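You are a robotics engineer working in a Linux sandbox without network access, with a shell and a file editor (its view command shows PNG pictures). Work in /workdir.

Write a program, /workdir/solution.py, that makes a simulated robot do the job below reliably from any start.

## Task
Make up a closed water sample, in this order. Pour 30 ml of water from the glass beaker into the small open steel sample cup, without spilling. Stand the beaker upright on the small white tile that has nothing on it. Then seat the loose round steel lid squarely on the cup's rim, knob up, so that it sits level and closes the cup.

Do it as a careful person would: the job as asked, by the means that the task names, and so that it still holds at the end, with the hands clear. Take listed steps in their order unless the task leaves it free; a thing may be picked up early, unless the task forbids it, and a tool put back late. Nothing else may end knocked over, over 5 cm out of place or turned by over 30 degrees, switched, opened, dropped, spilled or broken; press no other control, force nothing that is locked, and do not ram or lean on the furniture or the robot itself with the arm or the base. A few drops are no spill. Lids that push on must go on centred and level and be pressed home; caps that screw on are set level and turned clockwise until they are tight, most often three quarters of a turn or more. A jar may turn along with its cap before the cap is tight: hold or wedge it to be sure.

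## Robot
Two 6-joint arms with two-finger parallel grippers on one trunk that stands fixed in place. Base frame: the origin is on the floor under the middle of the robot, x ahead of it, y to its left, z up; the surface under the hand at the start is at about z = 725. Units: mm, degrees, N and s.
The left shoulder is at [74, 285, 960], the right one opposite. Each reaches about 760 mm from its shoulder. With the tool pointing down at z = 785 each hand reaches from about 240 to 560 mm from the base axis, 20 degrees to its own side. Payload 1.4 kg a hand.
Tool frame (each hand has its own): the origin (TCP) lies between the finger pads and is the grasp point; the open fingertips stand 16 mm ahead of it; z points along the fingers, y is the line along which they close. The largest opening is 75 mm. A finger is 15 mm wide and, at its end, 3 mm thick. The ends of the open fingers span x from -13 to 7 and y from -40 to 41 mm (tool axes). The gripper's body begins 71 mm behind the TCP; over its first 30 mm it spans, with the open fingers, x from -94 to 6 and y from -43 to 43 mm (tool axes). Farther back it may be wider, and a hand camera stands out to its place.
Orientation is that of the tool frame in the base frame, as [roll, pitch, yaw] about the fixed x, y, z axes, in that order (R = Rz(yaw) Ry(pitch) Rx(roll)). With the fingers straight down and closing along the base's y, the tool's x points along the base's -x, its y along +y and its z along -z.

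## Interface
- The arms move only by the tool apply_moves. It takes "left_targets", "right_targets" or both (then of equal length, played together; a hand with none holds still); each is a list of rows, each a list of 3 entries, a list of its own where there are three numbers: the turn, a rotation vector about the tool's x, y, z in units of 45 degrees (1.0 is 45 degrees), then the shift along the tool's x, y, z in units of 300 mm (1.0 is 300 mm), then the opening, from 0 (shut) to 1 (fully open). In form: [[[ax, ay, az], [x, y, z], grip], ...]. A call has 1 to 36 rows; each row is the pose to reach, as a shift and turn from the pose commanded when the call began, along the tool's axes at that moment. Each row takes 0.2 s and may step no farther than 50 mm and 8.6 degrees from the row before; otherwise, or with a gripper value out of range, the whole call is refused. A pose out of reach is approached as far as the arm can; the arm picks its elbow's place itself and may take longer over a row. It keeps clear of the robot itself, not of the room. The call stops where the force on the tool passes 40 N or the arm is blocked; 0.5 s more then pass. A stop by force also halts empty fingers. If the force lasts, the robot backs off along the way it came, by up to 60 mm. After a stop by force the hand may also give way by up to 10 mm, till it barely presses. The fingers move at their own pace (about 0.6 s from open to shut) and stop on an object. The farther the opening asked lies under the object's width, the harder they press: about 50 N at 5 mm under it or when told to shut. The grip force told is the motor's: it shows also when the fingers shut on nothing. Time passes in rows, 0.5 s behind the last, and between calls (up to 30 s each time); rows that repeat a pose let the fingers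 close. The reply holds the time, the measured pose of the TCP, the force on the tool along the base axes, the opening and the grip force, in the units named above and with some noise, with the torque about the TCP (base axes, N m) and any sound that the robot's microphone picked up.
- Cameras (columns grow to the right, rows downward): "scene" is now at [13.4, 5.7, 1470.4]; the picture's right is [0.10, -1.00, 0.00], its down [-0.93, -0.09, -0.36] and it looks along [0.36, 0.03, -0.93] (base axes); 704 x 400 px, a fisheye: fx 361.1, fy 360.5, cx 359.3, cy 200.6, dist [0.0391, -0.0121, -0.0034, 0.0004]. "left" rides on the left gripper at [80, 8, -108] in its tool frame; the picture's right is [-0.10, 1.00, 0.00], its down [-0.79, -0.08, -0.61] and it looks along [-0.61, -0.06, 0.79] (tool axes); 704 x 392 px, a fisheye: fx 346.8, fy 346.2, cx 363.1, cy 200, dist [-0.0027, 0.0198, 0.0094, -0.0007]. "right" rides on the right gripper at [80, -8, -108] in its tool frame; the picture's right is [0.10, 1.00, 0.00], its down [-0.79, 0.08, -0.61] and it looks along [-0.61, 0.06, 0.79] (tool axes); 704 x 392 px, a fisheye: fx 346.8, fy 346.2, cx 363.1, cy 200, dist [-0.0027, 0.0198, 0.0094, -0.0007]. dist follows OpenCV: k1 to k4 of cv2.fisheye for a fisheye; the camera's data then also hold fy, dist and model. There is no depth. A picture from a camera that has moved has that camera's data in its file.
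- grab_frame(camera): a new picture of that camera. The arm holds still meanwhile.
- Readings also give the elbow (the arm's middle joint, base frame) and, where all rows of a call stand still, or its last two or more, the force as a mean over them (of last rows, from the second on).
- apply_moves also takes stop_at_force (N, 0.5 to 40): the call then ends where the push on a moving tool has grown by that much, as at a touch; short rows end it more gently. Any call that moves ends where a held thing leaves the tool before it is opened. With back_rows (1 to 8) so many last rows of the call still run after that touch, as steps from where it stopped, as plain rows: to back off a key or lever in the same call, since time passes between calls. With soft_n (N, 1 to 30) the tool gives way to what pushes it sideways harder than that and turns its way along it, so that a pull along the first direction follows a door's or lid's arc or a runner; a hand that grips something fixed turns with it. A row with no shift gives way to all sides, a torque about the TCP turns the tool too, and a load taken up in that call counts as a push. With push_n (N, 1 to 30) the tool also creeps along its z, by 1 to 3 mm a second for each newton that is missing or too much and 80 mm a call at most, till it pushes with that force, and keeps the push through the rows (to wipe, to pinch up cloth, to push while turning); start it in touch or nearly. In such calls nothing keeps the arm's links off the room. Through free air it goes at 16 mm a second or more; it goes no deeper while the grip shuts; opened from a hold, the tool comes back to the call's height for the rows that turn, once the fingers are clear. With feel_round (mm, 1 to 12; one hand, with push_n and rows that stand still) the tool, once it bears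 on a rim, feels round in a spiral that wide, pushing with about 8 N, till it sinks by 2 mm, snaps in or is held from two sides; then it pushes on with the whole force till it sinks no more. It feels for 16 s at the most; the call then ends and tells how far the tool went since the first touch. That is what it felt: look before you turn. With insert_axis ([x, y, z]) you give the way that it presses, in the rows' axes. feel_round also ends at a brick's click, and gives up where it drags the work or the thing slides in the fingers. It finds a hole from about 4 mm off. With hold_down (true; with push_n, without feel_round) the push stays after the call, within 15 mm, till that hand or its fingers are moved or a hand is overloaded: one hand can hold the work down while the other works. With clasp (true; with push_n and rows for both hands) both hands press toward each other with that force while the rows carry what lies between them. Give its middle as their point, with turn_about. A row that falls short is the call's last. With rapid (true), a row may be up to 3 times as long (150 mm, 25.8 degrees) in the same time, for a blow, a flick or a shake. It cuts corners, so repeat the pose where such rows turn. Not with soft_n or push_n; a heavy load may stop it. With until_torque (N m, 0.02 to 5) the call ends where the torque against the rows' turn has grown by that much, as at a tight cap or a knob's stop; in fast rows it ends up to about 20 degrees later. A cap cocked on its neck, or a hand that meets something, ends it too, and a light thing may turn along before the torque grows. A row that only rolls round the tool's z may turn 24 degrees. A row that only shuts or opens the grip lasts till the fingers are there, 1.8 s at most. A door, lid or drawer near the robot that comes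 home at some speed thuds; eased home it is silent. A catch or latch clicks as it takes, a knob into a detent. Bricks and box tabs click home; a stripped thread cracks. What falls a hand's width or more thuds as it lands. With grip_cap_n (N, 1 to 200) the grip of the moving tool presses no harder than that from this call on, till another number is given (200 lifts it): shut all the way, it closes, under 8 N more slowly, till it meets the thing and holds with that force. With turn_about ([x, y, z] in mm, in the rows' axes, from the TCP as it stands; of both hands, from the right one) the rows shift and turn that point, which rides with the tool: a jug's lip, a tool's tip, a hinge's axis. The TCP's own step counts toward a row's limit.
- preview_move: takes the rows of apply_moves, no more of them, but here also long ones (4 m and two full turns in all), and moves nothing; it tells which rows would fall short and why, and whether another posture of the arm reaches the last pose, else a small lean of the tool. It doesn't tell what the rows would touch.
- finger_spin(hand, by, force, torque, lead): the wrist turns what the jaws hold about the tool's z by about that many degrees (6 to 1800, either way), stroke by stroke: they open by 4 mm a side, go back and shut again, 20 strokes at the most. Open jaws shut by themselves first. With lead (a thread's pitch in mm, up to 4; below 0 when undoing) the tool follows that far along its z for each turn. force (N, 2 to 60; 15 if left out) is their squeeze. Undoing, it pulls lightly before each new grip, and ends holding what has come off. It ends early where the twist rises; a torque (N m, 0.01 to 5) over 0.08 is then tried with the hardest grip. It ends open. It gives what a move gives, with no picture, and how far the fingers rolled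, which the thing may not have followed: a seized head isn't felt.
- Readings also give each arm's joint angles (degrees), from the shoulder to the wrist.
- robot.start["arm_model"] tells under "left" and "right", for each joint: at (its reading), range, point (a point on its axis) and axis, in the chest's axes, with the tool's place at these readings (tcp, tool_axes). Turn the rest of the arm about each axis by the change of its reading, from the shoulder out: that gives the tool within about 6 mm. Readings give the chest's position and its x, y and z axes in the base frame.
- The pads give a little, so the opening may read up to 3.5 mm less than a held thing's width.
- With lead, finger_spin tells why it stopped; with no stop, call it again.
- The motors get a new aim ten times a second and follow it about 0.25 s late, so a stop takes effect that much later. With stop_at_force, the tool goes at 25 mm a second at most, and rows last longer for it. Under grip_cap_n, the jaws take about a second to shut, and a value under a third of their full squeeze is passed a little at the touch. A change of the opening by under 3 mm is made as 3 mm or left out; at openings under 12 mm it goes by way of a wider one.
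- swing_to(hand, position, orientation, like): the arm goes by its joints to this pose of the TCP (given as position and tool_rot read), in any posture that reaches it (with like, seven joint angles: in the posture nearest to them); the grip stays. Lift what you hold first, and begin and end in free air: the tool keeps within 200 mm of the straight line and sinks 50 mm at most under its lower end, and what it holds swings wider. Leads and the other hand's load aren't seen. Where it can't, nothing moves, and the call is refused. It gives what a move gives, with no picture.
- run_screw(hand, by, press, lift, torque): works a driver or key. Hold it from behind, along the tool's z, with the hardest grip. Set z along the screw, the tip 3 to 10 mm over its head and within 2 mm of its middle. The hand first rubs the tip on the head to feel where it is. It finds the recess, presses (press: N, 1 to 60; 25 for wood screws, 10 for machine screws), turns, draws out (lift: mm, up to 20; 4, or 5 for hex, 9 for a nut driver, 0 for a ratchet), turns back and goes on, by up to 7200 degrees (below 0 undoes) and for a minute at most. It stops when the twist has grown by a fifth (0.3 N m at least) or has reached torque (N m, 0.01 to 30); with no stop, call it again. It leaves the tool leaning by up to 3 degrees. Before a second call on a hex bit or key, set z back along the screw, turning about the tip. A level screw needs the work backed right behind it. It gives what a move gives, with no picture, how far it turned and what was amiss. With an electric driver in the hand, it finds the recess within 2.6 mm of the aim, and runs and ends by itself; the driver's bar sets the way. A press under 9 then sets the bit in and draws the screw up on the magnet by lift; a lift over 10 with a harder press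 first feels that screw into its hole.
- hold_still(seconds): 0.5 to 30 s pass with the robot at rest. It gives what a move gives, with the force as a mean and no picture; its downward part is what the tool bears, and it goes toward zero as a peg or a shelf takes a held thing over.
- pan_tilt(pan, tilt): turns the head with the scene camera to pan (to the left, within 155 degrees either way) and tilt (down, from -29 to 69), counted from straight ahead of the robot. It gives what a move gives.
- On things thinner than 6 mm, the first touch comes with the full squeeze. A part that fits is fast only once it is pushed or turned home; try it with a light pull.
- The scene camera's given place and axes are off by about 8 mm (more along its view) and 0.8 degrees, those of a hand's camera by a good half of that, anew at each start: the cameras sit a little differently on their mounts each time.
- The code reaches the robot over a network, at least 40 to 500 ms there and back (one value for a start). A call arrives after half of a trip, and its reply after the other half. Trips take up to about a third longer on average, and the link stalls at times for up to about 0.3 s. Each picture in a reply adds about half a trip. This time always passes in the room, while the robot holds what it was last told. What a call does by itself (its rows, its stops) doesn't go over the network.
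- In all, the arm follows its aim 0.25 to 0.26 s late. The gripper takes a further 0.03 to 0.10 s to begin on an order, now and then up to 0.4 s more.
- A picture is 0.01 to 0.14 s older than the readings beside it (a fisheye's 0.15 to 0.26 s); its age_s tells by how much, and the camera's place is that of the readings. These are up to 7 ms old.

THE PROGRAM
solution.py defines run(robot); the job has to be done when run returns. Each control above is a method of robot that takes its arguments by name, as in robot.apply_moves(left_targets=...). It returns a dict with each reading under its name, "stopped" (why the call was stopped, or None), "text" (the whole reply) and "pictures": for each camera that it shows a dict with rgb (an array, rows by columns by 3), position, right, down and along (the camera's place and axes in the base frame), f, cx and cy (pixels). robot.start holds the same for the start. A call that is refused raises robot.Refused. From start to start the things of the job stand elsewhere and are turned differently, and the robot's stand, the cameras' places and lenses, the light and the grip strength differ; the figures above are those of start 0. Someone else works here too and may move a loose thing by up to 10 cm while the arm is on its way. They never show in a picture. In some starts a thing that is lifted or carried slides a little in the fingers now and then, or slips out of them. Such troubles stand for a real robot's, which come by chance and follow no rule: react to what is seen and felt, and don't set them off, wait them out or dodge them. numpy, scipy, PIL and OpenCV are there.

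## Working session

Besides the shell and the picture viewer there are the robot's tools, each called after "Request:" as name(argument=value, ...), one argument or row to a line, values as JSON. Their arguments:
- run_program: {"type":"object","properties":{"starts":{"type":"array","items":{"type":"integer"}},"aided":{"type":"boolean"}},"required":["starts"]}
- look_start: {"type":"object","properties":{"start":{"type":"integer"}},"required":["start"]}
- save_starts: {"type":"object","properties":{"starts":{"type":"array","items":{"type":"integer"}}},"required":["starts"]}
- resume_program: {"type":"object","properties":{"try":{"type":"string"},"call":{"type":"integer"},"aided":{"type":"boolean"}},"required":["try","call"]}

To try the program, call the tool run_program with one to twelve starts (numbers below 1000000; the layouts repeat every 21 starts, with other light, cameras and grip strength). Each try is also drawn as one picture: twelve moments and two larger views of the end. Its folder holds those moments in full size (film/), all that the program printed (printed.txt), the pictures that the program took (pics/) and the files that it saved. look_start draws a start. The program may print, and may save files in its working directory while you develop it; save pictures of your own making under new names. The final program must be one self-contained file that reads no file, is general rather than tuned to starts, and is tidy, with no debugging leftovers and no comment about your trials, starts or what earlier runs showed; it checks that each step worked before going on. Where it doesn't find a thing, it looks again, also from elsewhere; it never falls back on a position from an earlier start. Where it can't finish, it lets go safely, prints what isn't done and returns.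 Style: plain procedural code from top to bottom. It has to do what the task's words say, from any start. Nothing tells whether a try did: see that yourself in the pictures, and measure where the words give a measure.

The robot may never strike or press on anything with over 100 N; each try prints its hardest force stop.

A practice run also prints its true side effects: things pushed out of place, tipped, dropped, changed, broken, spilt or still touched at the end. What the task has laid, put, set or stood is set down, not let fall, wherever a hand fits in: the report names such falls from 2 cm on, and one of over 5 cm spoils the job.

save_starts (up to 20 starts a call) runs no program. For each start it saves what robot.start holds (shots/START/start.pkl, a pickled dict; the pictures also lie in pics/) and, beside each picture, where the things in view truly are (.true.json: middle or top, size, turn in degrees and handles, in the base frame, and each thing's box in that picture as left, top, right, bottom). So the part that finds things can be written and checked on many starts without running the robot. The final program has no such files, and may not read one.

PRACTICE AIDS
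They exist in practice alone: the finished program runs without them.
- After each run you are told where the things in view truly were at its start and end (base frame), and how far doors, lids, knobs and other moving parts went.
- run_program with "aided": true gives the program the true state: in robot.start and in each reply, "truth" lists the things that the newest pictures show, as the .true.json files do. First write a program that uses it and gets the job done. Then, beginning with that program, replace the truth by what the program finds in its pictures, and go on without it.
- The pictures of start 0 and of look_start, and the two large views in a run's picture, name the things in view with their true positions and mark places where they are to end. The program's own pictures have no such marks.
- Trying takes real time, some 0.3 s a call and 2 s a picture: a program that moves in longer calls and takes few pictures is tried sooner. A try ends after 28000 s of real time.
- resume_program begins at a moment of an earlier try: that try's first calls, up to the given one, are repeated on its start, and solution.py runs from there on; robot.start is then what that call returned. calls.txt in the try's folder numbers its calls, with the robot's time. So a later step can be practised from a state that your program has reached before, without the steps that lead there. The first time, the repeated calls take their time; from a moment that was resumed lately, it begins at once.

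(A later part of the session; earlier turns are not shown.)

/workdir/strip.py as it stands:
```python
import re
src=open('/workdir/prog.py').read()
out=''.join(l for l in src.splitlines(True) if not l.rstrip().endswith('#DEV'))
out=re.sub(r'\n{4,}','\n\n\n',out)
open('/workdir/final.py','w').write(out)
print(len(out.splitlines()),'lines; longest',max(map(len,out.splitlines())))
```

View /workdir/view/s.png

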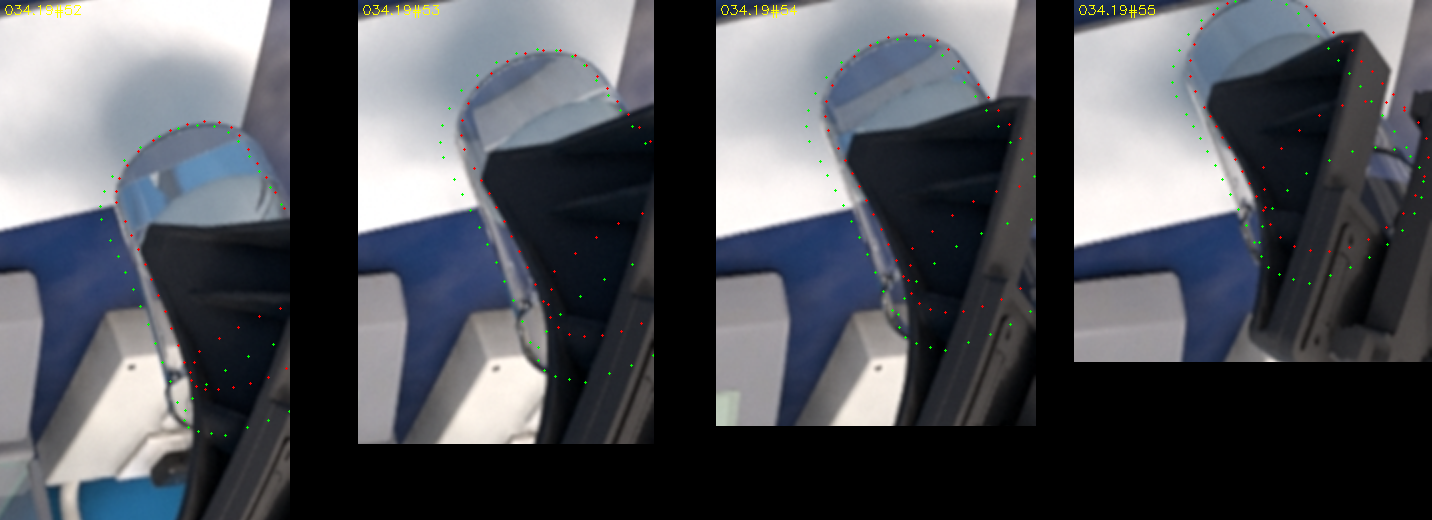

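```bash
cd /workdir && ls && python3 strip.py && wc -l final.py && sed -n 1,420p final.py
```

```text
__pycache__
crops.py
data.py
dev.py
draw.py
ed.py
exp_head.py
exp_lid.py
exp_pour.py
exp_pour2.py
exp_pour3.py
exp_seat.py
exp_stale.py
final.py
kin.py
mont.py
pics
plan1.py
prog.py
prog_018.py
prog_019.py
prog_021.py
prog_022.py
prog_027.py
prog_031.py
prog_032.py
prog_033.py
prog_034.py
runs
see.py
sheet.py
shots
solution.py
start0
strip.py
t1.py
t2.py
t3.py
t4.py
t5.py
t_bk.py
t_bk2.py
t_clear.py
t_clear2.py
t_det.py
t_elb.py
t_elb2.py
t_far.py
t_feas.py
t_feas2.py
t_feas3.py
t_feas4.py
t_feas_base.py
t_find.py
t_fing.py
t_fing2.py
t_fing3.py
t_geo.py
t_hov.py
t_lev.py
t_lid.py
t_low.py
t_mv.py
t_pud.py
t_rad.py
t_rad2.py
t_rad3.py
t_see.py
t_slide.py
t_slide2.py
t_slide3.py
t_slide4.py
t_sp.py
t_sp2.py
t_sp3.py
t_st.py
t_stat.py
t_sur.py
t_sur2.py
t_sur3.py
t_up.py
t_vol.py
t_w.py
t_x.py
tools_list.py
view
vis.py
wrap.py
1142 lines; longest 120
1142 final.py
"""Pour 30 ml from the beaker into the cup, stand the beaker on the empty tile, put the lid on the cup.

The left hand works the beaker while the right hand's camera watches; the right hand then moves the lid.
The arms' readings are a few degrees off, so every fine move is steered by outlines fitted to pictures.
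Lengths are in mm, angles in degrees, volumes in ml.
"""
import cv2
import numpy as np
from scipy.spatial.transform import Rotation

UP = np.array([0.0, 0.0, 1.0])
LEVEL = np.eye(3)
ROUND = np.arange(0, 360, 7.5)

SAMPLE = 30.0
BENCH = 725.0
BEAKER_R, BEAKER_H, SPOUT = 34.2, 95.0, 3.3
CUP_R, CUP_IN, CUP_H, CUP_FLOOR = 31.2, 25.9, 41.0, 1.0
LID_R, LID_H, KNOB_R, KNOB_H = 32.55, 3.5, 6.0, 15.5
TILE_HALF, TILE_H = np.array([105.0, 68.0]), 6.0
ML_PER_MM, ML_PER_DEGREE = np.pi * CUP_IN ** 2 / 1000, 4.3

PARK = dict(left=[250.0, 430.0, 1000.0], right=[250.0, -430.0, 1000.0])
SHOULDER = dict(left=np.array([60.0, 300.0, 0.0]), right=np.array([60.0, -300.0, 0.0]))
LENS = dict(left=np.array([80.0, 8.0, -108.0]), right=np.array([80.0, -8.0, -108.0]))
FINGER = np.array([[[6.2, 37.5, 15.5], [-4.8, 37.5, 15.5]], [[-8.8, 37.5, 11.6], [-26.8, 37.5, -12.0]],
                   [[8.2, 39.4, 12.2], [8.2, 43.0, -7.8]], [[8.2, 43.8, -12.8], [8.2, 53.2, -35.8]]])
BULK = np.array([[80, 0, -108], [-70, 0, -88], [-20, 40, -88], [-20, -40, -88], [-15, 40, -25], [-15, -40, -25]])
BULK_RADIUS = np.array([35, 32, 32, 32, 15, 15])
FINGERTIP, FINGERTIP_HALF = np.array([-2.4, 39.0, 6.0]), np.array([10.6, 1.5])
DECK_EDGE, DECK_TOP = 163.0, 860.0

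HELD = dict(left="beaker", right="lid")
HELD_WIDTH = dict(left=(63, 74), right=(6, 15))
POUR_PITCH, POUR_SIDE, REACH_PITCH, RETREAT = 34, 55, 25, 38
LID_PITCHES, LID_SIDES, BLIND_PITCH = (62, 72, 82, 52, 92, 104, 116), np.array([0, 25, -25, 50, -50, 75]), 65
SURE_FAR = dict(beaker=0.68, cup=0.82, lid=0.9, tile=1.25)
SURE_NEAR = dict(beaker=0.4, cup=0.55, lid=0.65, tile=0.8)
HEIGHT_SLACK = dict(beaker=40, cup=30, lid=25, tile=40)

STATE, ARM, PLACE, YAW, LOST = {}, {}, {}, {}, set()


class Trouble(Exception):
    """A step did not work out."""


# ---------------------------------------------------------------- geometry

def turn(degrees):
    return Rotation.from_rotvec(np.array(degrees, float), degrees=True).as_matrix()


def turn_of(R):
    return Rotation.from_matrix(R).as_rotvec(degrees=True)


def norm(v):
    return np.linalg.norm(v)


def unit(v):
    return v / (np.linalg.norm(v, axis=-1, keepdims=True) + 1e-12)


def heading(angle):
    a = np.radians(angle)
    return np.stack([np.cos(a), np.sin(a), 0 * a], -1)


def azimuth(v):
    return np.degrees(np.arctan2(v[1], v[0]))


def wrap(angle):
    return (angle + 180) % 360 - 180


def between(a, b):
    """The least rotation that takes direction a to direction b."""
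    axis = np.cross(a, b)
    return turn(unit(axis) * np.degrees(np.arctan2(norm(axis), a @ b)))


def pointing(toward, pitch):
    """Tool orientation with the fingers toward that azimuth and that far below the horizontal."""
    return Rotation.from_euler("xyz", [180, 90 - pitch, 180 + toward], degrees=True).as_matrix()


def at_height(point, height):
    return np.array([point[0], point[1], BENCH + height])


def grid(*spans):
    axes = [np.linspace(-half, half, 2 * int(np.ceil(half / step)) + 1) for half, step in spans]
    return np.stack(np.meshgrid(*axes, indexing="ij"), -1).reshape(-1, len(spans))


# ---------------------------------------------------------------- outlines
# A shape gives curves (points, tangents, kind of edge) for a thing at centre, turned by R.
# The centre of beaker, cup and lid is that of the rim; the beaker's x axis points to its spout.

def ring(centre, R, radius, angles=ROUND):
    points = centre + (np.reshape(radius, (-1, 1)) * heading(angles)) @ R.T
    return points, unit(np.gradient(points, axis=0))


def segment(a, b, n):
    return np.linspace(a, b, n), np.tile(unit(b - a), (n, 1))


def rim_shape(cam, centre, R, angles=ROUND):
    radius = BEAKER_R + SPOUT * np.maximum(0, 1 - np.abs(wrap(angles)) / 18)
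    return [(*ring(centre, R, radius, angles), "dark")]


def beaker_shape(cam, centre, R):
    eye = (cam["at"] - centre) @ R
    half = np.degrees(np.arccos(min(BEAKER_R / norm(eye[:2]), 0.9)))
    front = azimuth(eye) + np.linspace(-half, half, 24)
    sides = ring(centre, R, BEAKER_R, front)[0][[0, -1]]
    return [*rim_shape(cam, centre, R), (*ring(centre - 92.5 * R[:, 2], R, BEAKER_R, front), "step"),
            *[(*segment(p - 8 * R[:, 2], p - 88 * R[:, 2], 20), "step") for p in sides]]


def cup_shape(cam, centre, R):
    return [(*ring(centre, R, radius), "step") for radius in (CUP_R, CUP_IN)]


def lid_shape(cam, centre, R):
    knob = centre + KNOB_H * R[:, 2]
    return [(*ring(centre, R, LID_R), "step"),
            (*ring(knob, between(UP, unit(cam["at"] - knob)), KNOB_R, ROUND[::4]), "step")]


def tile_shape(cam, centre, R):
    corners = [centre + R[:, :2] @ (TILE_HALF * s) for s in ((1, 1), (-1, 1), (-1, -1), (1, -1))]
    return [(*segment(0.95 * a + 0.05 * b, 0.05 * a + 0.95 * b, 14), "step")
            for a, b in zip(corners, corners[1:] + corners[:1])]


def finger_shape(cam, centre, R):
    return [(*segment(*(centre + (edge * [1, side, 1]) @ R.T), 12), "step") for side in (-1, 1) for edge in FINGER]


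SHAPE = dict(cup=cup_shape, beaker=beaker_shape, lid=lid_shape, tile=tile_shape)
HEIGHT = dict(beaker=BEAKER_H, cup=CUP_H, lid=LID_H, tile=TILE_H)


# ---------------------------------------------------------------- pictures

def camera(picture):
    """The camera's data, with maps of how clearly and which way steps and dark lines run in its picture."""
    rgb = picture["rgb"].astype(np.float32)
    log = cv2.GaussianBlur(np.log(rgb + 15), (0, 0), 0.8)
    gy, gx = np.gradient(log, axis=(0, 1))
    size = (gx * gx + gy * gy).sum(-1)
    step = np.dstack([(gx * gx - gy * gy).sum(-1), 2 * (gx * gy).sum(-1)]) / (size + 12 * np.median(size))[..., None]
    xy, xx = np.gradient(gx.mean(-1))
    yy = np.gradient(gy.mean(-1), axis=0)
    bend = np.hypot(xx - yy, 2 * xy)
    dark = np.dstack([xx - yy, 2 * xy]) / np.hypot(bend, 6 * np.median(bend))[..., None]
    axes = np.array([picture["right"], picture["down"], picture["along"]]).T
    return dict(soft=cv2.GaussianBlur(rgb, (0, 0), 0.6), step=step, dark=dark, light=log.mean(-1),
                blue=log[..., 2] - log[..., 0], free=np.pad(np.ones_like(size[4:-4, 4:-4]), 4),
                at=np.array(picture["position"], float), R=Rotation.from_matrix(axes).as_matrix(),
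                dist=[float(k) for k in picture["dist"]], **{k: float(picture[k]) for k in ("f", "fy", "cx", "cy")})


def masked(cam, outline):
    """The camera with the part of its picture that a thing with this outline hides left out."""
    hidden = cv2.fillPoly(np.zeros_like(cam["free"]), [np.int32(np.round(project(cam, outline)))], 1)
    free = cam["free"] * (1 - cv2.dilate(hidden, np.ones((5, 5))))
    return dict(cam, free=free, step=cam["step"] * free[..., None])


def pixel(cam, x, y, z):
    """Column and row of points given along the fisheye camera's own axes."""
    r = np.sqrt(x * x + y * y) + 1e-6
    t = np.arctan2(r, z)
    t2, k = t * t, cam["dist"]
    d = t * (1 + t2 * (k[0] + t2 * (k[1] + t2 * (k[2] + t2 * k[3])))) / r
    return x * d * cam["f"] + cam["cx"], y * d * cam["fy"] + cam["cy"]


def project(cam, points):
    return np.stack(pixel(cam, *np.moveaxis((points - cam["at"]) @ cam["R"], -1, 0)), -1)


def sample(image, uv):
    return cv2.remap(image, uv.astype(np.float32), None, cv2.INTER_LINEAR)


def across(cam, points, tangents):
    uv = project(cam, points)
    t = unit(project(cam, points + 0.1 * tangents) - uv)
    return uv, t, t[:, ::-1] * [1, -1]


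def match(cam, curves, shifts=np.zeros((1, 3))):
    """How well the curves follow edges of the picture, for each shift of them."""
    parts = np.array_split(np.float32(shifts @ cam["R"]).T[..., None], len(shifts) // 500 + 1, axis=1)
    total = 0
    for points, tangents, kind in curves:
        n = across(cam, points, tangents)[2]
        way = np.float32([n[:, 0] ** 2 - n[:, 1] ** 2, 2 * n[:, 0] * n[:, 1]]).T.ravel()
        q = np.float32((points - cam["at"]) @ cam["R"]).T[:, None]
        total += np.concatenate([cv2.remap(cam[kind], *pixel(cam, *(q + part)), cv2.INTER_LINEAR)
                                 .reshape(-1, len(way)) @ way for part in parts])
    return total / sum(len(curve[0]) for curve in curves)


def edges(cam, points, tangents, kind, reach):
    """The edge next to each point of a curve: its pixel, its normal and how clear it is."""
    uv, t, n = across(cam, points, tangents)
    s = np.arange(-reach - 2, reach + 2.01, 0.5)
    p = np.mean([sample(cam["soft"], uv[:, None] + s[:, None] * n[:, None] + k * t[:, None])
                 for k in (-1.2, 0, 1.2)], 0)
    if kind == "step":
        g = np.linalg.norm(p[:, 5:-3] - p[:, 3:-5] + 0.5 * (p[:, 6:-2] - p[:, 2:-6]), axis=-1)
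    else:
        g = np.maximum((np.minimum(p[:, 8:], p[:, :-8]) - p[:, 4:-4]).sum(-1), 0)
    s, row = s[4:-4], np.arange(len(uv))
    clear = g ** 2 / (g ** 2 + 12.0 ** 2)
    peak = (g[:, 1:-1] >= g[:, :-2]) & (g[:, 1:-1] > g[:, 2:])
    i = 1 + (peak * (clear * g ** 0.3 * np.exp(-(s / reach) ** 2))[:, 1:-1]).argmax(1)
    a, b, c = g[row, i - 1], g[row, i], g[row, i + 1]
    offset = s[i] + np.clip(0.25 * (a - c) / np.minimum(a - 2 * b + c, -1e-6), -0.5, 0.5)
    found = uv + offset[:, None] * n
    return found, n, clear[row, i] * peak.any(1) * sample(cam["free"], found[None])[0]


def fit(cam, shape, centre, R, shift=20, tilt=5, spin=0.01, reaches=(5, 4, 3, 2, 2)):
    """Draw a shape onto the edges near it; shift, tilt and spin say how unsure the given pose is.

    Returns the centre, the rotation and the share of the outline in view that lies on a clear edge.
    """
    def curves(x):
        return shape(cam, centre + x[:3], R @ turn(x[3:]))

    def misfit(x):
        return ((project(cam, np.concatenate([c[0] for c in curves(x)])) - found) * normal).sum(1)

    x, prior = np.zeros(6), 1 / np.array([shift, shift, shift, tilt, tilt, spin]) ** 2
    for reach in reaches:
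        found, normal, clear = map(np.concatenate, zip(*[edges(cam, *c, reach) for c in curves(x)]))
        r = misfit(x)
        J = np.stack([(misfit(x + 0.1 * e) - r) / 0.1 for e in np.eye(6)], 1)
        d = np.zeros(6)
        for scale in reach / np.array([1, 2, 3, 3]):
            w = clear / (1 + ((r + J @ d) / scale) ** 2) ** 2
            d = -np.linalg.solve(J.T @ (w[:, None] * J) + np.diag(prior), J.T @ (w * r) + prior * x)
        x = x + d
    visible = max(sample(cam["free"], found[None]).mean(), 0.5)
    return centre + x[:3], R @ turn(x[3:]), float(np.mean(clear * np.exp(-((r + J @ d) / 0.9) ** 2)) / visible)


def best(fits):
    return max(fits, key=lambda f: f[2])


def track(cam, shape, centre, R, span, lean=0, **unsure):
    """Find a shape again within span mm and lean degrees of where it is expected."""
    distance = norm(centre - cam["at"])
    shifts = grid((span, distance / 240), (span, distance / 240), (span, distance / 40))
    shifts = shifts @ between(UP, unit(cam["at"] - centre)).T
    starts = []
    for tilt in grid((lean, 5), (lean, 5), (0, 1)):
        score = match(cam, shape(cam, centre, R @ turn(tilt)), shifts)
        starts.append((centre + shifts[score.argmax()], R @ turn(tilt), score.max()))
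    starts.sort(key=lambda s: -s[2])
    return best(fit(cam, shape, *s[:2], **unsure) for s in starts[:4])


def peaks(cam, shape, centre, R, blocks, shifts):
    """The best place for a shape turned by R in each block, with its score."""
    found = []
    for block in centre + blocks:
        score = match(cam, shape(cam, block, R), shifts)
        found.append((block + shifts[score.argmax()], R, score.max()))
    return found


def looks_like(cam, kind, centre):
    """A bonus for the signs beyond its outline that this is the thing: bench around it, and its shine inside."""
    around = project(cam, ring(at_height(centre, 10), LEVEL, 70)[0])[None]
    heights = (10, 50, 90) if kind == "beaker" else (HEIGHT[kind],)
    inside = np.concatenate([ring(at_height(centre, h), LEVEL, np.resize([10, 15, 20], 48))[0] for h in heights])
    paler = sample(cam["light"], project(cam, inside)[None]) - np.median(sample(cam["light"], around))
    low, middle, spread = np.percentile(paler, 20), np.median(paler), paler.std()
    shine = dict(lid=low > 0.2, cup=low < 0.2 < spread, beaker=0.05 < middle < 0.4 and spread < 0.24)[kind]
    bench = np.median(sample(cam["blue"], around)) > 0.15 * np.percentile(cam["blue"], 90)
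    return 0.1 * bench + 0.1 * shine + 0.1 * (bench and shine)


def find_tile(cam, centre, half, yaws):
    """The plainest white oblong of the tile's size within half (x, y) of centre: its place, turn and score."""
    mm = 4
    points = centre + grid((half[0] + 140, mm), (half[1] + 140, mm), (0, 1))
    points = points.reshape(len(np.unique(points[:, 0])), -1, 3)
    light, blue = (sample(cam[layer], project(cam, points)) for layer in ("light", "blue"))
    bench = blue > 0.5 * np.percentile(blue, 90)
    white = ~bench & (light > np.median(light[bench]) + 0.5)
    plain = white & (np.hypot(*np.gradient(light)) < 0.06)
    offsets = grid((140, mm), (140, mm), (0, 1))
    found = []
    for yaw in yaws:
        out = (np.abs(offsets @ turn(yaw * UP))[:, :2] - TILE_HALF).max(1).reshape(71, 71)
        inner, border = out < -8, (out > 4) & (out < 20)
        score = (cv2.filter2D(np.float32(plain) - bench, -1, inner / inner.sum())
                 + cv2.filter2D(np.float32(bench) - white, -1, border / border.sum()))[35:-35, 35:-35]
        found.append((points[35:-35, 35:-35].reshape(-1, 3)[score.argmax()], turn(yaw * UP), score.max()))
    return best(found)


def spout_votes(cam, centre, R):
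    """For every second degree round the beaker's axis from R, how much the picture speaks for the spout being there."""
    angles = np.arange(0, 360, 2)
    centre, R, _ = fit(cam, rim_shape, centre, R, tilt=3, reaches=(3, 2, 2))
    score = np.array([match(cam, rim_shape(cam, centre, R @ turn(a * UP), angles))[0] for a in angles])
    return score - score.mean()


def verdict(votes):
    """The spout's angle, and by how much it leads all others."""
    return wrap(2 * votes.argmax()), votes.max() - np.roll(votes, -votes.argmax())[13:-12].max()


def water_in_cup(cam, known):
    """The amount in the cup, read off the water's edge on the far wall at or above the known amount; or None."""
    depths = max(3.5, known / ML_PER_MM - 1.5) + np.arange(-1.25, 12, 0.25)
    around = heading(azimuth(PLACE["cup"] - cam["at"]) + np.linspace(-55, 55, 56))
    wall = at_height(PLACE["cup"], CUP_FLOOR) + CUP_IN * around + depths[:, None, None] * UP
    ray = cam["at"] - wall
    mouth = wall + ray * (PLACE["cup"][2] - wall[..., 2:]) / ray[..., 2:]
    visible = (np.linalg.norm(mouth - PLACE["cup"], axis=-1) < CUP_IN - 1.5)[:-10]
    grey = cv2.blur(sample(cam["soft"], project(cam, wall)).mean(-1), (1, 3))
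    paler = np.tanh((grey[2:-8] - grey[8:-2]) / 8)
    score = (paler * visible).sum(1) / (visible.sum(1) + 5) - 0.012 * (depths[5:-5] - depths[5])
    top = score >= 0.85 * score.max()
    top &= np.abs(np.arange(len(score)) - score.argmax()) < 6
    return depths[5:-5][top].mean() * ML_PER_MM if score.max() > 0.3 else None


def levelled(cam, seen, R, place):
    """The camera in the frame in which a thing seen there and turned by R stands upright at place."""
    Q = between(R[:, 2], UP)
    return dict(cam, at=place + Q @ (cam["at"] - seen), R=Q @ cam["R"])


# ---------------------------------------------------------------- arms

def pose(hand):
    reply = STATE["reply"]
    return (np.array(reply[hand + "_position"], float),
            Rotation.from_euler("xyz", reply[hand + "_tool_rot"], degrees=True).as_matrix())


def width(hand):
    return STATE["reply"][hand + "_gripper_width"]


def rows(hand, poses):
    """Rows that take the measured pose to these poses; the command keeps its lead over the reading."""
    p0, R0 = pose(hand)
    return {hand + "_targets": [[(turn_of(R0.T @ R) / 45).tolist(), (R0.T @ (p - p0) / 300).tolist(), ARM[hand]["grip"]]
                                for p, R in poses]}


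def radial(hand, point):
    return azimuth(point - SHOULDER[hand])


def reachable(hand, poses, body, stretch):
    """Whether the arm can go through the poses, with these margins to its own body and to its full stretch."""
    probes = [(p + way, R) for p, R in poses for way in (body * heading(180), stretch * heading(radial(hand, p)))]
    return "every row is in reach" in STATE["robot"].preview_move(**rows(hand, probes))["text"]


def clearance(poses, other):
    """How far the bulk of a hand in these poses stays from the other thing."""
    x, y, z = np.moveaxis([p + BULK @ R.T - PLACE[other] for p, R in poses], -1, 0)
    return (np.hypot(np.maximum(np.hypot(x, y) - BEAKER_R, 0), np.maximum(z, 0)) - BULK_RADIUS).min()


def workable(hand, poses, place, others=(), stretch=12):
    """Whether the hand reaches the poses, keeps off the other things and sees the place past the robot's deck."""
    near = at_height(place, 0) + BEAKER_R * heading(180)
    for p, R in poses:
        eye = p + R @ LENS[hand]
        if np.interp(DECK_TOP, [near[2], eye[2]], [near[0], eye[0]]) < DECK_EDGE:
            return False
    return all(clearance(poses, other) > 0 for other in others) and reachable(hand, poses, 12, stretch)


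def play(hand, poses, **options):
    """Play the poses in one call. Tells whether the arm got near the last of them."""
    reply = STATE["reply"] = STATE["robot"].apply_moves(**rows(hand, poses), **options)
    if reply["stopped"] and not options:
        raise Trouble(f"the {hand} arm was stopped: {reply['stopped']}")
    return "out of reach" not in reply["text"] or norm(poses[-1][0] - pose(hand)[0]) < 20


def path(start, poses, step):
    """Poses at most step mm, or a fifth as many degrees, apart."""
    dense = []
    for (p0, R0), (p1, R1) in zip([start, *poses], poses):
        spin = turn_of(R0.T @ R1)
        n = int(max(norm(p1 - p0), 5 * norm(spin)) / step) + 1
        dense += [(p0 + (p1 - p0) * i / n, R0 @ turn(spin * i / n)) for i in range(1, n + 1)]
    return dense


def move(hand, *poses, step=25, tries=0, within=1.0):
    """Go through the poses, then correct the soft arm's lag up to tries times, till it reads within so many mm."""
    p, R = poses[-1]
    while poses:
        poses = path(pose(hand), poses, step)
        if not play(hand, poses[:36]):
            raise Trouble(f"the {hand} arm fell short of its goal")
```

```bash
cd /workdir && sed -n 420,790p final.py
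```

```text
            raise Trouble(f"the {hand} arm fell short of its goal")
        poses = poses[36:]
    for _ in range(tries):
        here, turned = pose(hand)
        if max(norm(p - here), 2.5 * norm(turn_of(turned.T @ R))) < within:
            break
        play(hand, path((here, turned), [(p, R)], min(step, 10))[:36])


def back_off(hand, shift, step=20):
    """Shift the hand by as much of this as the arm reaches."""
    p, R = pose(hand)
    play(hand, path((p, R), [(p + shift, R)], step))


def set_grip(hand, opening):
    ARM[hand]["grip"] = opening
    play(hand, [pose(hand)] * 4)


def press_down(hand, seconds, **options):
    """Let the hand sink till what it holds bears on something."""
    play(hand, [pose(hand)] * int(5 * seconds), insert_axis=(-UP @ pose(hand)[1]).tolist(), **options)


def wait(seconds):
    STATE["reply"] = STATE["robot"].hold_still(seconds=seconds)


def look(name):
    cam = camera(STATE["robot"].grab_frame(camera=name)["pictures"][name])
    if name in ARM:
        cam["at"] = cam["at"] - pose(name)[1] @ ARM[name]["mount"]
    return cam


def calibrate(hand):
    """Learn how the camera sits on its mount from where it shows the open fingers."""
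    p, R = pose(hand)
    seen, _, quality = track(look(hand), finger_shape, p, R, 16, tilt=0.01)
    if quality > ARM[hand]["mount quality"]:
        ARM[hand].update({"mount": ARM[hand]["mount"] + R.T @ (seen - p), "mount quality": quality})


def park(hand):
    """Lift the hand and take it to its own side, out of the head camera's view; a held beaker stays upright."""
    beaker = hand == "left" and ARM[hand]["hold"]
    rise = BENCH + (145 if beaker else 190) - pose(hand)[0][2]
    if rise > 5:
        back_off(hand, rise * UP, 15)
    if beaker:
        steer([stand_pose(np.array([440, 240, BENCH]), -15, 90)], step=15)
    else:
        move(hand, (np.array(PARK[hand]), pointing(0, 90)))


# ---------------------------------------------------------------- finding things

def survey():
    """Find the lost things with the head camera, turning the head for another look while one is in doubt."""
    middle, scores = np.array([470.0, -60.0, BENCH]), {kind: 0 for kind in SHAPE if kind in LOST}
    for pan, tilt in ((0, 62), (25, 55), (-25, 55)):
        doubtful = [kind for kind in scores if scores[kind] < SURE_FAR[kind]]
        if not doubtful:
            break
        STATE["reply"] = STATE["robot"].pan_tilt(pan=pan, tilt=tilt)
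        cam = STATE["overview"] = look("scene")
        for kind in doubtful:
            if kind == "tile":
                centre, R, score = find_tile(cam, middle + TILE_H * UP, (300, 400), range(0, 180, 3))
            else:
                found = peaks(cam, SHAPE[kind], middle + HEIGHT[kind] * UP, LEVEL,
                              grid((300, 100), (450, 100), (0, 1)), grid((50, 2.5), (50, 2.5), (0, 1)))
                centre, R, score = best((c, R, s + looks_like(cam, kind, c) - 0.15 * taken(kind, c))
                                        for c, R, s in found)
            if score > scores[kind]:
                scores[kind], PLACE[kind], YAW[kind] = score, resting(kind, centre), azimuth(R[:, 0])
    LOST.difference_update(kind for kind in scores if scores[kind] > 0.7 * SURE_FAR[kind])
    if LOST:
        raise Trouble("can't find the " + " and the ".join(sorted(LOST)))


def lost(kind):
    LOST.add(kind)
    return Trouble(f"the hand's camera doesn't show the {kind}")


def resting(kind, point):
    """The place of a thing that rests under that point: on the bench, or the lid on the cup."""
    on_cup = kind == "lid" and norm((point - PLACE["cup"])[:2]) < 45
    return at_height(point, HEIGHT[kind] + CUP_H * on_cup)


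def taken(kind, place):
    """Whether another round thing is known to stand at that place."""
    return any(norm((place - PLACE[other])[:2]) < 45 for other in PLACE if other not in (kind, "tile"))


def find(cam, kind):
    """Fit the thing in a hand's picture, within 15 cm of where it was last seen; None if it isn't there.

    An outline that fits only at a wrong height belongs to another thing of a different size.
    """
    if kind == "tile":
        centre, R, _ = find_tile(cam, PLACE[kind], (130, 130), YAW[kind] + np.arange(-30, 31, 3))
        centre, R, quality = fit(cam, tile_shape, centre, R, spin=5, reaches=(12, 8, 5, 3, 2, 2))
    else:
        shape, found = rim_shape if kind == "beaker" else SHAPE[kind], []
        for sag in (turn(lean * cam["R"][:, 0]) for lean in (-6, 0, 6)):
            found += peaks(cam, shape, cam["at"] + sag @ (PLACE[kind] - cam["at"]), sag,
                           grid((120, 60), (120, 60), (0, 1)), grid((30, 1.5), (30, 1.5), (16, 8)))
        found = [(c, R, score + 0.1 * (norm(c - PLACE[kind]) < 45)) for c, R, score in found
                 if norm(c - PLACE[kind]) < 30 or not taken(kind, c)]
        found.sort(key=lambda f: -f[2])
        centre, R, quality = best(track(cam, shape, c, R, 5, 4) for c, R, _ in found[:6])
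    place, needed = resting(kind, centre), SURE_NEAR[kind] * (0.8 if norm(centre - PLACE[kind]) < 45 else 1)
    if quality < needed or abs(centre[2] - place[2]) > HEIGHT_SLACK[kind]:
        return None
    PLACE[kind], YAW[kind] = place, azimuth(R[:, 0])
    return centre, R


def follow(cam, kind, centre, R, span, lean=0, **unsure):
    """Track a thing that should be close to where it was."""
    centre, R, quality = track(cam, SHAPE[kind], centre, R, span, lean, **unsure)
    if quality < 0.55 * SURE_NEAR[kind]:
        raise Trouble(f"the {kind} isn't where it was")
    return centre, R


def glimpse(cam, kind, centre, R):
    """Refine the pose of a thing that is partly hidden, if enough of it shows."""
    seen, turned, quality = track(cam, SHAPE[kind], centre, R, 5, shift=4, tilt=0.5)
    return (seen, turned) if quality > 0.6 * SURE_NEAR[kind] else (centre, R)


def go_and_view(hand, poses, place, **how):
    """Move to the first of the poses from which the hand's camera can see the place, and let the arm settle.

    Poses near the arm's full stretch come last, as it swings there.
    """
    for stretch in (35, 12):
        for candidate in poses:
            if workable(hand, [candidate], place, stretch=stretch):
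                move(hand, candidate, **how)
                return wait(1)
    raise Trouble(f"the {hand} arm can't reach a place to look from")


def hover(hand, side):
    """Bring the hand's camera over the thing that this hand is to take."""
    place = PLACE[HELD[hand]]
    spots = [LENS[hand] + (dict(left=210, right=245)[hand] + more) * unit(np.array([-0.4, 0, 1]))
             for more in (0, 45, 90)]
    pitches = (85, 72, 60) if side == 0 and hand == "left" else (72, 60, 85, 100, 115)
    turns = [pointing(radial(hand, place) + side + by, pitch) for pitch in pitches for by in (0, -35, 35)]
    go_and_view(hand, [(place - R @ spot, R) for spot in spots for R in turns], place)
    if ARM[hand]["mount quality"] < 0.6:
        calibrate(hand)


def look_down(hand):
    """Fit the thing from above; look again if it has been moved, and from elsewhere if it doesn't show."""
    kind = HELD[hand]
    for side in (0, 0, 30, -30):
        expected = PLACE[kind]
        hover(hand, side)
        found = find(look(hand), kind)
        if found and norm(PLACE[kind] - expected) < 45:
            return found
    raise lost(kind)


def watch(kind, point, sides, distance):
    """Put the right camera aslant over the point, at the first of the azimuths that shows the thing, and fit it."""
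    views = [(point + distance * (0.74 * heading(side) + 0.67 * UP), pointing(side + 180 - by, pitch))
             for side in sides for by, pitch in ((55, 67), (48, 60))]
    for first in (0, 2, 4):
        poses = [(eye - R @ LENS["right"], R) for eye, R in views[first:] + views[:first]]
        go_and_view("right", poses, point, tries=1, within=5)
        found = find(look("right"), kind)
        if found:
            return dict(kind=kind, seen=found[0], R=found[1])
    raise lost(kind)


# ---------------------------------------------------------------- holding
# A hold is a held thing's pose in the tool frame.

def hold_of(hand_pose, centre, R):
    p, T = hand_pose
    return T.T @ (centre - p), T.T @ R


def hand_for(hold, centre, R):
    T = R @ hold[1].T
    return centre - T @ hold[0], T


def held_side(hold):
    """The azimuth of the held thing's x axis, which is the beaker's spout, counted from the way the fingers point."""
    return wrap(90 - azimuth(hold[1][1]))


def carried(hand):
    p, T = pose(hand)
    return p + T @ ARM[hand]["hold"][0], T @ ARM[hand]["hold"][1]


def gripping(hand):
    return HELD_WIDTH[hand][0] < width(hand) < HELD_WIDTH[hand][1] and ARM[hand]["grip"] == 0


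def slid_beaker(cam, centre, R):
    """The beaker's pose after any slide down through the fingers, with its rim taken as the pale edge it is there."""
    sideways = pose("left")[1][:, 1]
    ahead = np.cross(sideways, R[:, 2])
    found = []
    for nod, roll in grid((6, 3), (2, 2)):
        turned = turn(nod * sideways + roll * ahead) @ R
        shifts = grid((6, 2), (2, 1), (10, 0.5)) @ [ahead, sideways, turned[:, 2]]
        for drop in (5, 26, 47):
            rim = centre - 40 * R[:, 2] + (40 - drop) * turned[:, 2]
            score = match(cam, [(*curve[:2], "step") for curve in beaker_shape(cam, rim, turned)], shifts)
            found.append((rim + shifts[score.argmax()], turned, score.max()))
    return best(found)[:2]


def check_hold(hand):
    """See how the thing now sits in the fingers. Tells whether it has stayed in place there."""
    if not gripping(hand):
        raise Trouble(f"the {HELD[hand]} isn't in the fingers")
    cam, before = look(hand), carried(hand)
    now = slid_beaker(cam, *before) if hand == "left" else before
    firm = norm(now[0] - before[0]) < 13
    if firm:
        now = follow(cam, HELD[hand], *before, 12, 4)
    ARM[hand]["hold"] = hold_of(pose(hand), *now)
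    return firm


def pick_up(hand, centre, R, height):
    """Close the fingers on the thing and lift it; if it slides in them, set it down again at once."""
    set_grip(hand, 0)
    if not gripping(hand):
        LOST.add(HELD[hand])
        raise Trouble(f"the fingers didn't close on the {HELD[hand]}")
    p, T = pose(hand)
    ARM[hand].update(hold=hold_of((p, T), centre, R), origin=(centre, R))
    move(hand, (p + height * UP, T), step=10, tries=2, within=4)
    if not check_hold(hand):
        set_down(hand, centre, R)
        raise Trouble(f"the {HELD[hand]} slid in the fingers")


def let_go(hand, away):
    if ARM[hand]["hold"]:
        PLACE[HELD[hand]] = resting(HELD[hand], carried(hand)[0])
    ARM[hand]["hold"] = None
    set_grip(hand, 1)
    back_off(hand, away, 7)


def set_down(hand, centre, R):
    """Lower the held thing till it rests at about this pose, and let it go."""
    move(hand, hand_for(ARM[hand]["hold"], centre + 12 * UP, R), step=8, tries=2, within=3)
    press_down(hand, 2.5, push_n=3)
    let_go(hand, 75 * UP)


def put_back(hand):
    """Set a held thing down where it was taken from."""
    centre, R = ARM[hand]["origin"]
    high = at_height(centre, dict(left=BEAKER_H + 65, right=BEAKER_H + 25)[hand])
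    back_off(hand, max(high[2] - carried(hand)[0][2], 0) * UP, 15)
    move(hand, hand_for(ARM[hand]["hold"], high, R), step=15, tries=1, within=5)
    set_down(hand, centre, R)


# ---------------------------------------------------------------- taking the beaker

def see_beaker():
    """Fit the beaker from above, and from further sides till it is clear where its spout is; tells whether it is."""
    centre, R = look_down("left")
    votes = 0
    for count, side in enumerate((0, -30, 25, -55, 50)):
        if side:
            hover("left", side)
        cam = look("left")
        centre, R = find(cam, "beaker") or (centre, R)
        votes = votes + np.roll(spout_votes(cam, centre, R), round(azimuth(R[:, 0]) / 2))
        spout, lead = verdict(votes)
        centre, R = follow(cam, "beaker", centre, between(UP, R[:, 2]) @ turn(spout * UP), 1)
        if count > 0 and lead > 0.15:
            break
    return centre, R, lead > 0.15


def grasp_pose(centre, R, toward, pitch, back=0, up=0):
    upright, depth = between(UP, R[:, 2]), np.interp(pitch, [REACH_PITCH, POUR_PITCH, 45, 90], [22, 43, 43, 26])
    return centre + upright @ ((up - depth) * UP - (back + 1) * heading(toward)), upright @ pointing(toward, pitch)


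def grasp_path(centre, toward, pitch):
    centre = at_height(centre, BEAKER_H)
    return [grasp_pose(centre, LEVEL, toward, pitch, *offset) for offset in ((52, 55), (52, 0), (0, 0), (0, 35))]


def grasp_beaker(centre, R, toward, pitch, height):
    """Bring the fingers round the beaker from behind, steering by the left camera, and lift it."""
    steeper = max(pitch, 48)
    for lean, back, up, span, within in ((steeper, 52, 58, 18, 4), (pitch, 50, 12, 12, 2), (pitch, 40, 0, 6, 1),
                                         (pitch, 20, 0, 5, 1)):
        move("left", grasp_pose(centre, R, toward, lean, back, up), step=15, tries=3, within=within)
        centre, R = follow(look("left"), "beaker", centre, R, span, 2.5, tilt=2)
    move("left", grasp_pose(centre, R, toward, pitch), step=6, tries=2)
    pick_up("left", centre, R, height)
    return centre, R


def free_spot(centre):
    """The beaker's own place if that is at an easy distance from the shoulder, else bare bench nearby that is."""
    def cost(spot):
        cam = STATE["overview"]
        ground = np.concatenate([at_height(c, 0) + grid((50, 5), (50, 5), (0, 1)) for c in (spot, (spot + centre) / 2)])
        covered = sample(cam["blue"], project(cam, ground)[None]) < 0.4 * np.percentile(cam["blue"], 90)
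        crowded = min(norm((spot - PLACE[other])[:2]) for other in ("cup", "lid")) < 130
        return norm(spot - centre) + 1000 * (covered.mean() + crowded)

    if 330 < norm((centre - SHOULDER["left"])[:2]) < 470:
        return centre
    sides = radial("left", centre) + np.arange(-24, 25, 6)
    return min((SHOULDER["left"] + r * heading(side) + centre[2] * UP for r in (360, 400, 440) for side in sides),
               key=cost)


def turn_beaker(centre, R):
    """Set the beaker down anew, where and turned so that it can be taken for pouring by its spout.

    A beaker too far away to be turned from above is only brought nearer.
    """
    spot, spout = free_spot(centre), azimuth(R[:, 0])
    start, end = radial("left", centre), radial("left", spot)
    by = wrap(end - 25 - POUR_SIDE - spout)
    sides = [side for side in start + np.arange(-100, 101, 10) if abs(abs(wrap(spout - side)) - 90) > 35]
    turning = sorted(sides, key=lambda side: max(abs(side - start), abs(side + by - end)))[:6]
    fetching = sorted(sides, key=lambda side: abs(side - start + 10))[:4]
    plans = [(pitch, side, by) for pitch in (90, 75) for side in turning]
    plans += [(pitch, side, end - 25 - side) for pitch in (45, POUR_PITCH, 60) for side in fetching]
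    for pitch, side, by in plans:
        carry = [grasp_pose(at_height(c, BEAKER_H), LEVEL, side + part * by, pitch, up=up)
                 for c, part, up in (((centre + spot) / 2, 0.5, 35), (spot, 1, 35), (spot, 1, 0))]
        if workable("left", grasp_path(centre, side, pitch) + carry, centre, ["cup"]):
            break
    else:
        raise Trouble("no grasp of the beaker is within reach")
    standing, R = grasp_beaker(centre, R, side, pitch, 30)
    poses = [(standing + part * (spot - centre) + 30 * UP, R @ turn(part * by * UP)) for part in (0.5, 1)]
    move("left", *[hand_for(ARM["left"]["hold"], *p) for p in poses], step=18, tries=1, within=4)
    check_hold("left")
    set_down("left", standing + spot - centre, R @ turn(by * UP))


def take_beaker():
    """Take the beaker from the side, its spout ahead and to the right of the fingers; turn it first if need be."""
    for turns in range(4):
        centre, R, clear = see_beaker()
        for toward in azimuth(R[:, 0]) + POUR_SIDE + np.array([0, -5]):
            if ((clear or turns) and -60 < wrap(toward - radial("left", centre)) < 35
                    and workable("left", grasp_path(centre, toward, POUR_PITCH), centre, ["cup"])):
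                return grasp_beaker(centre, R, toward, POUR_PITCH, 85)
```

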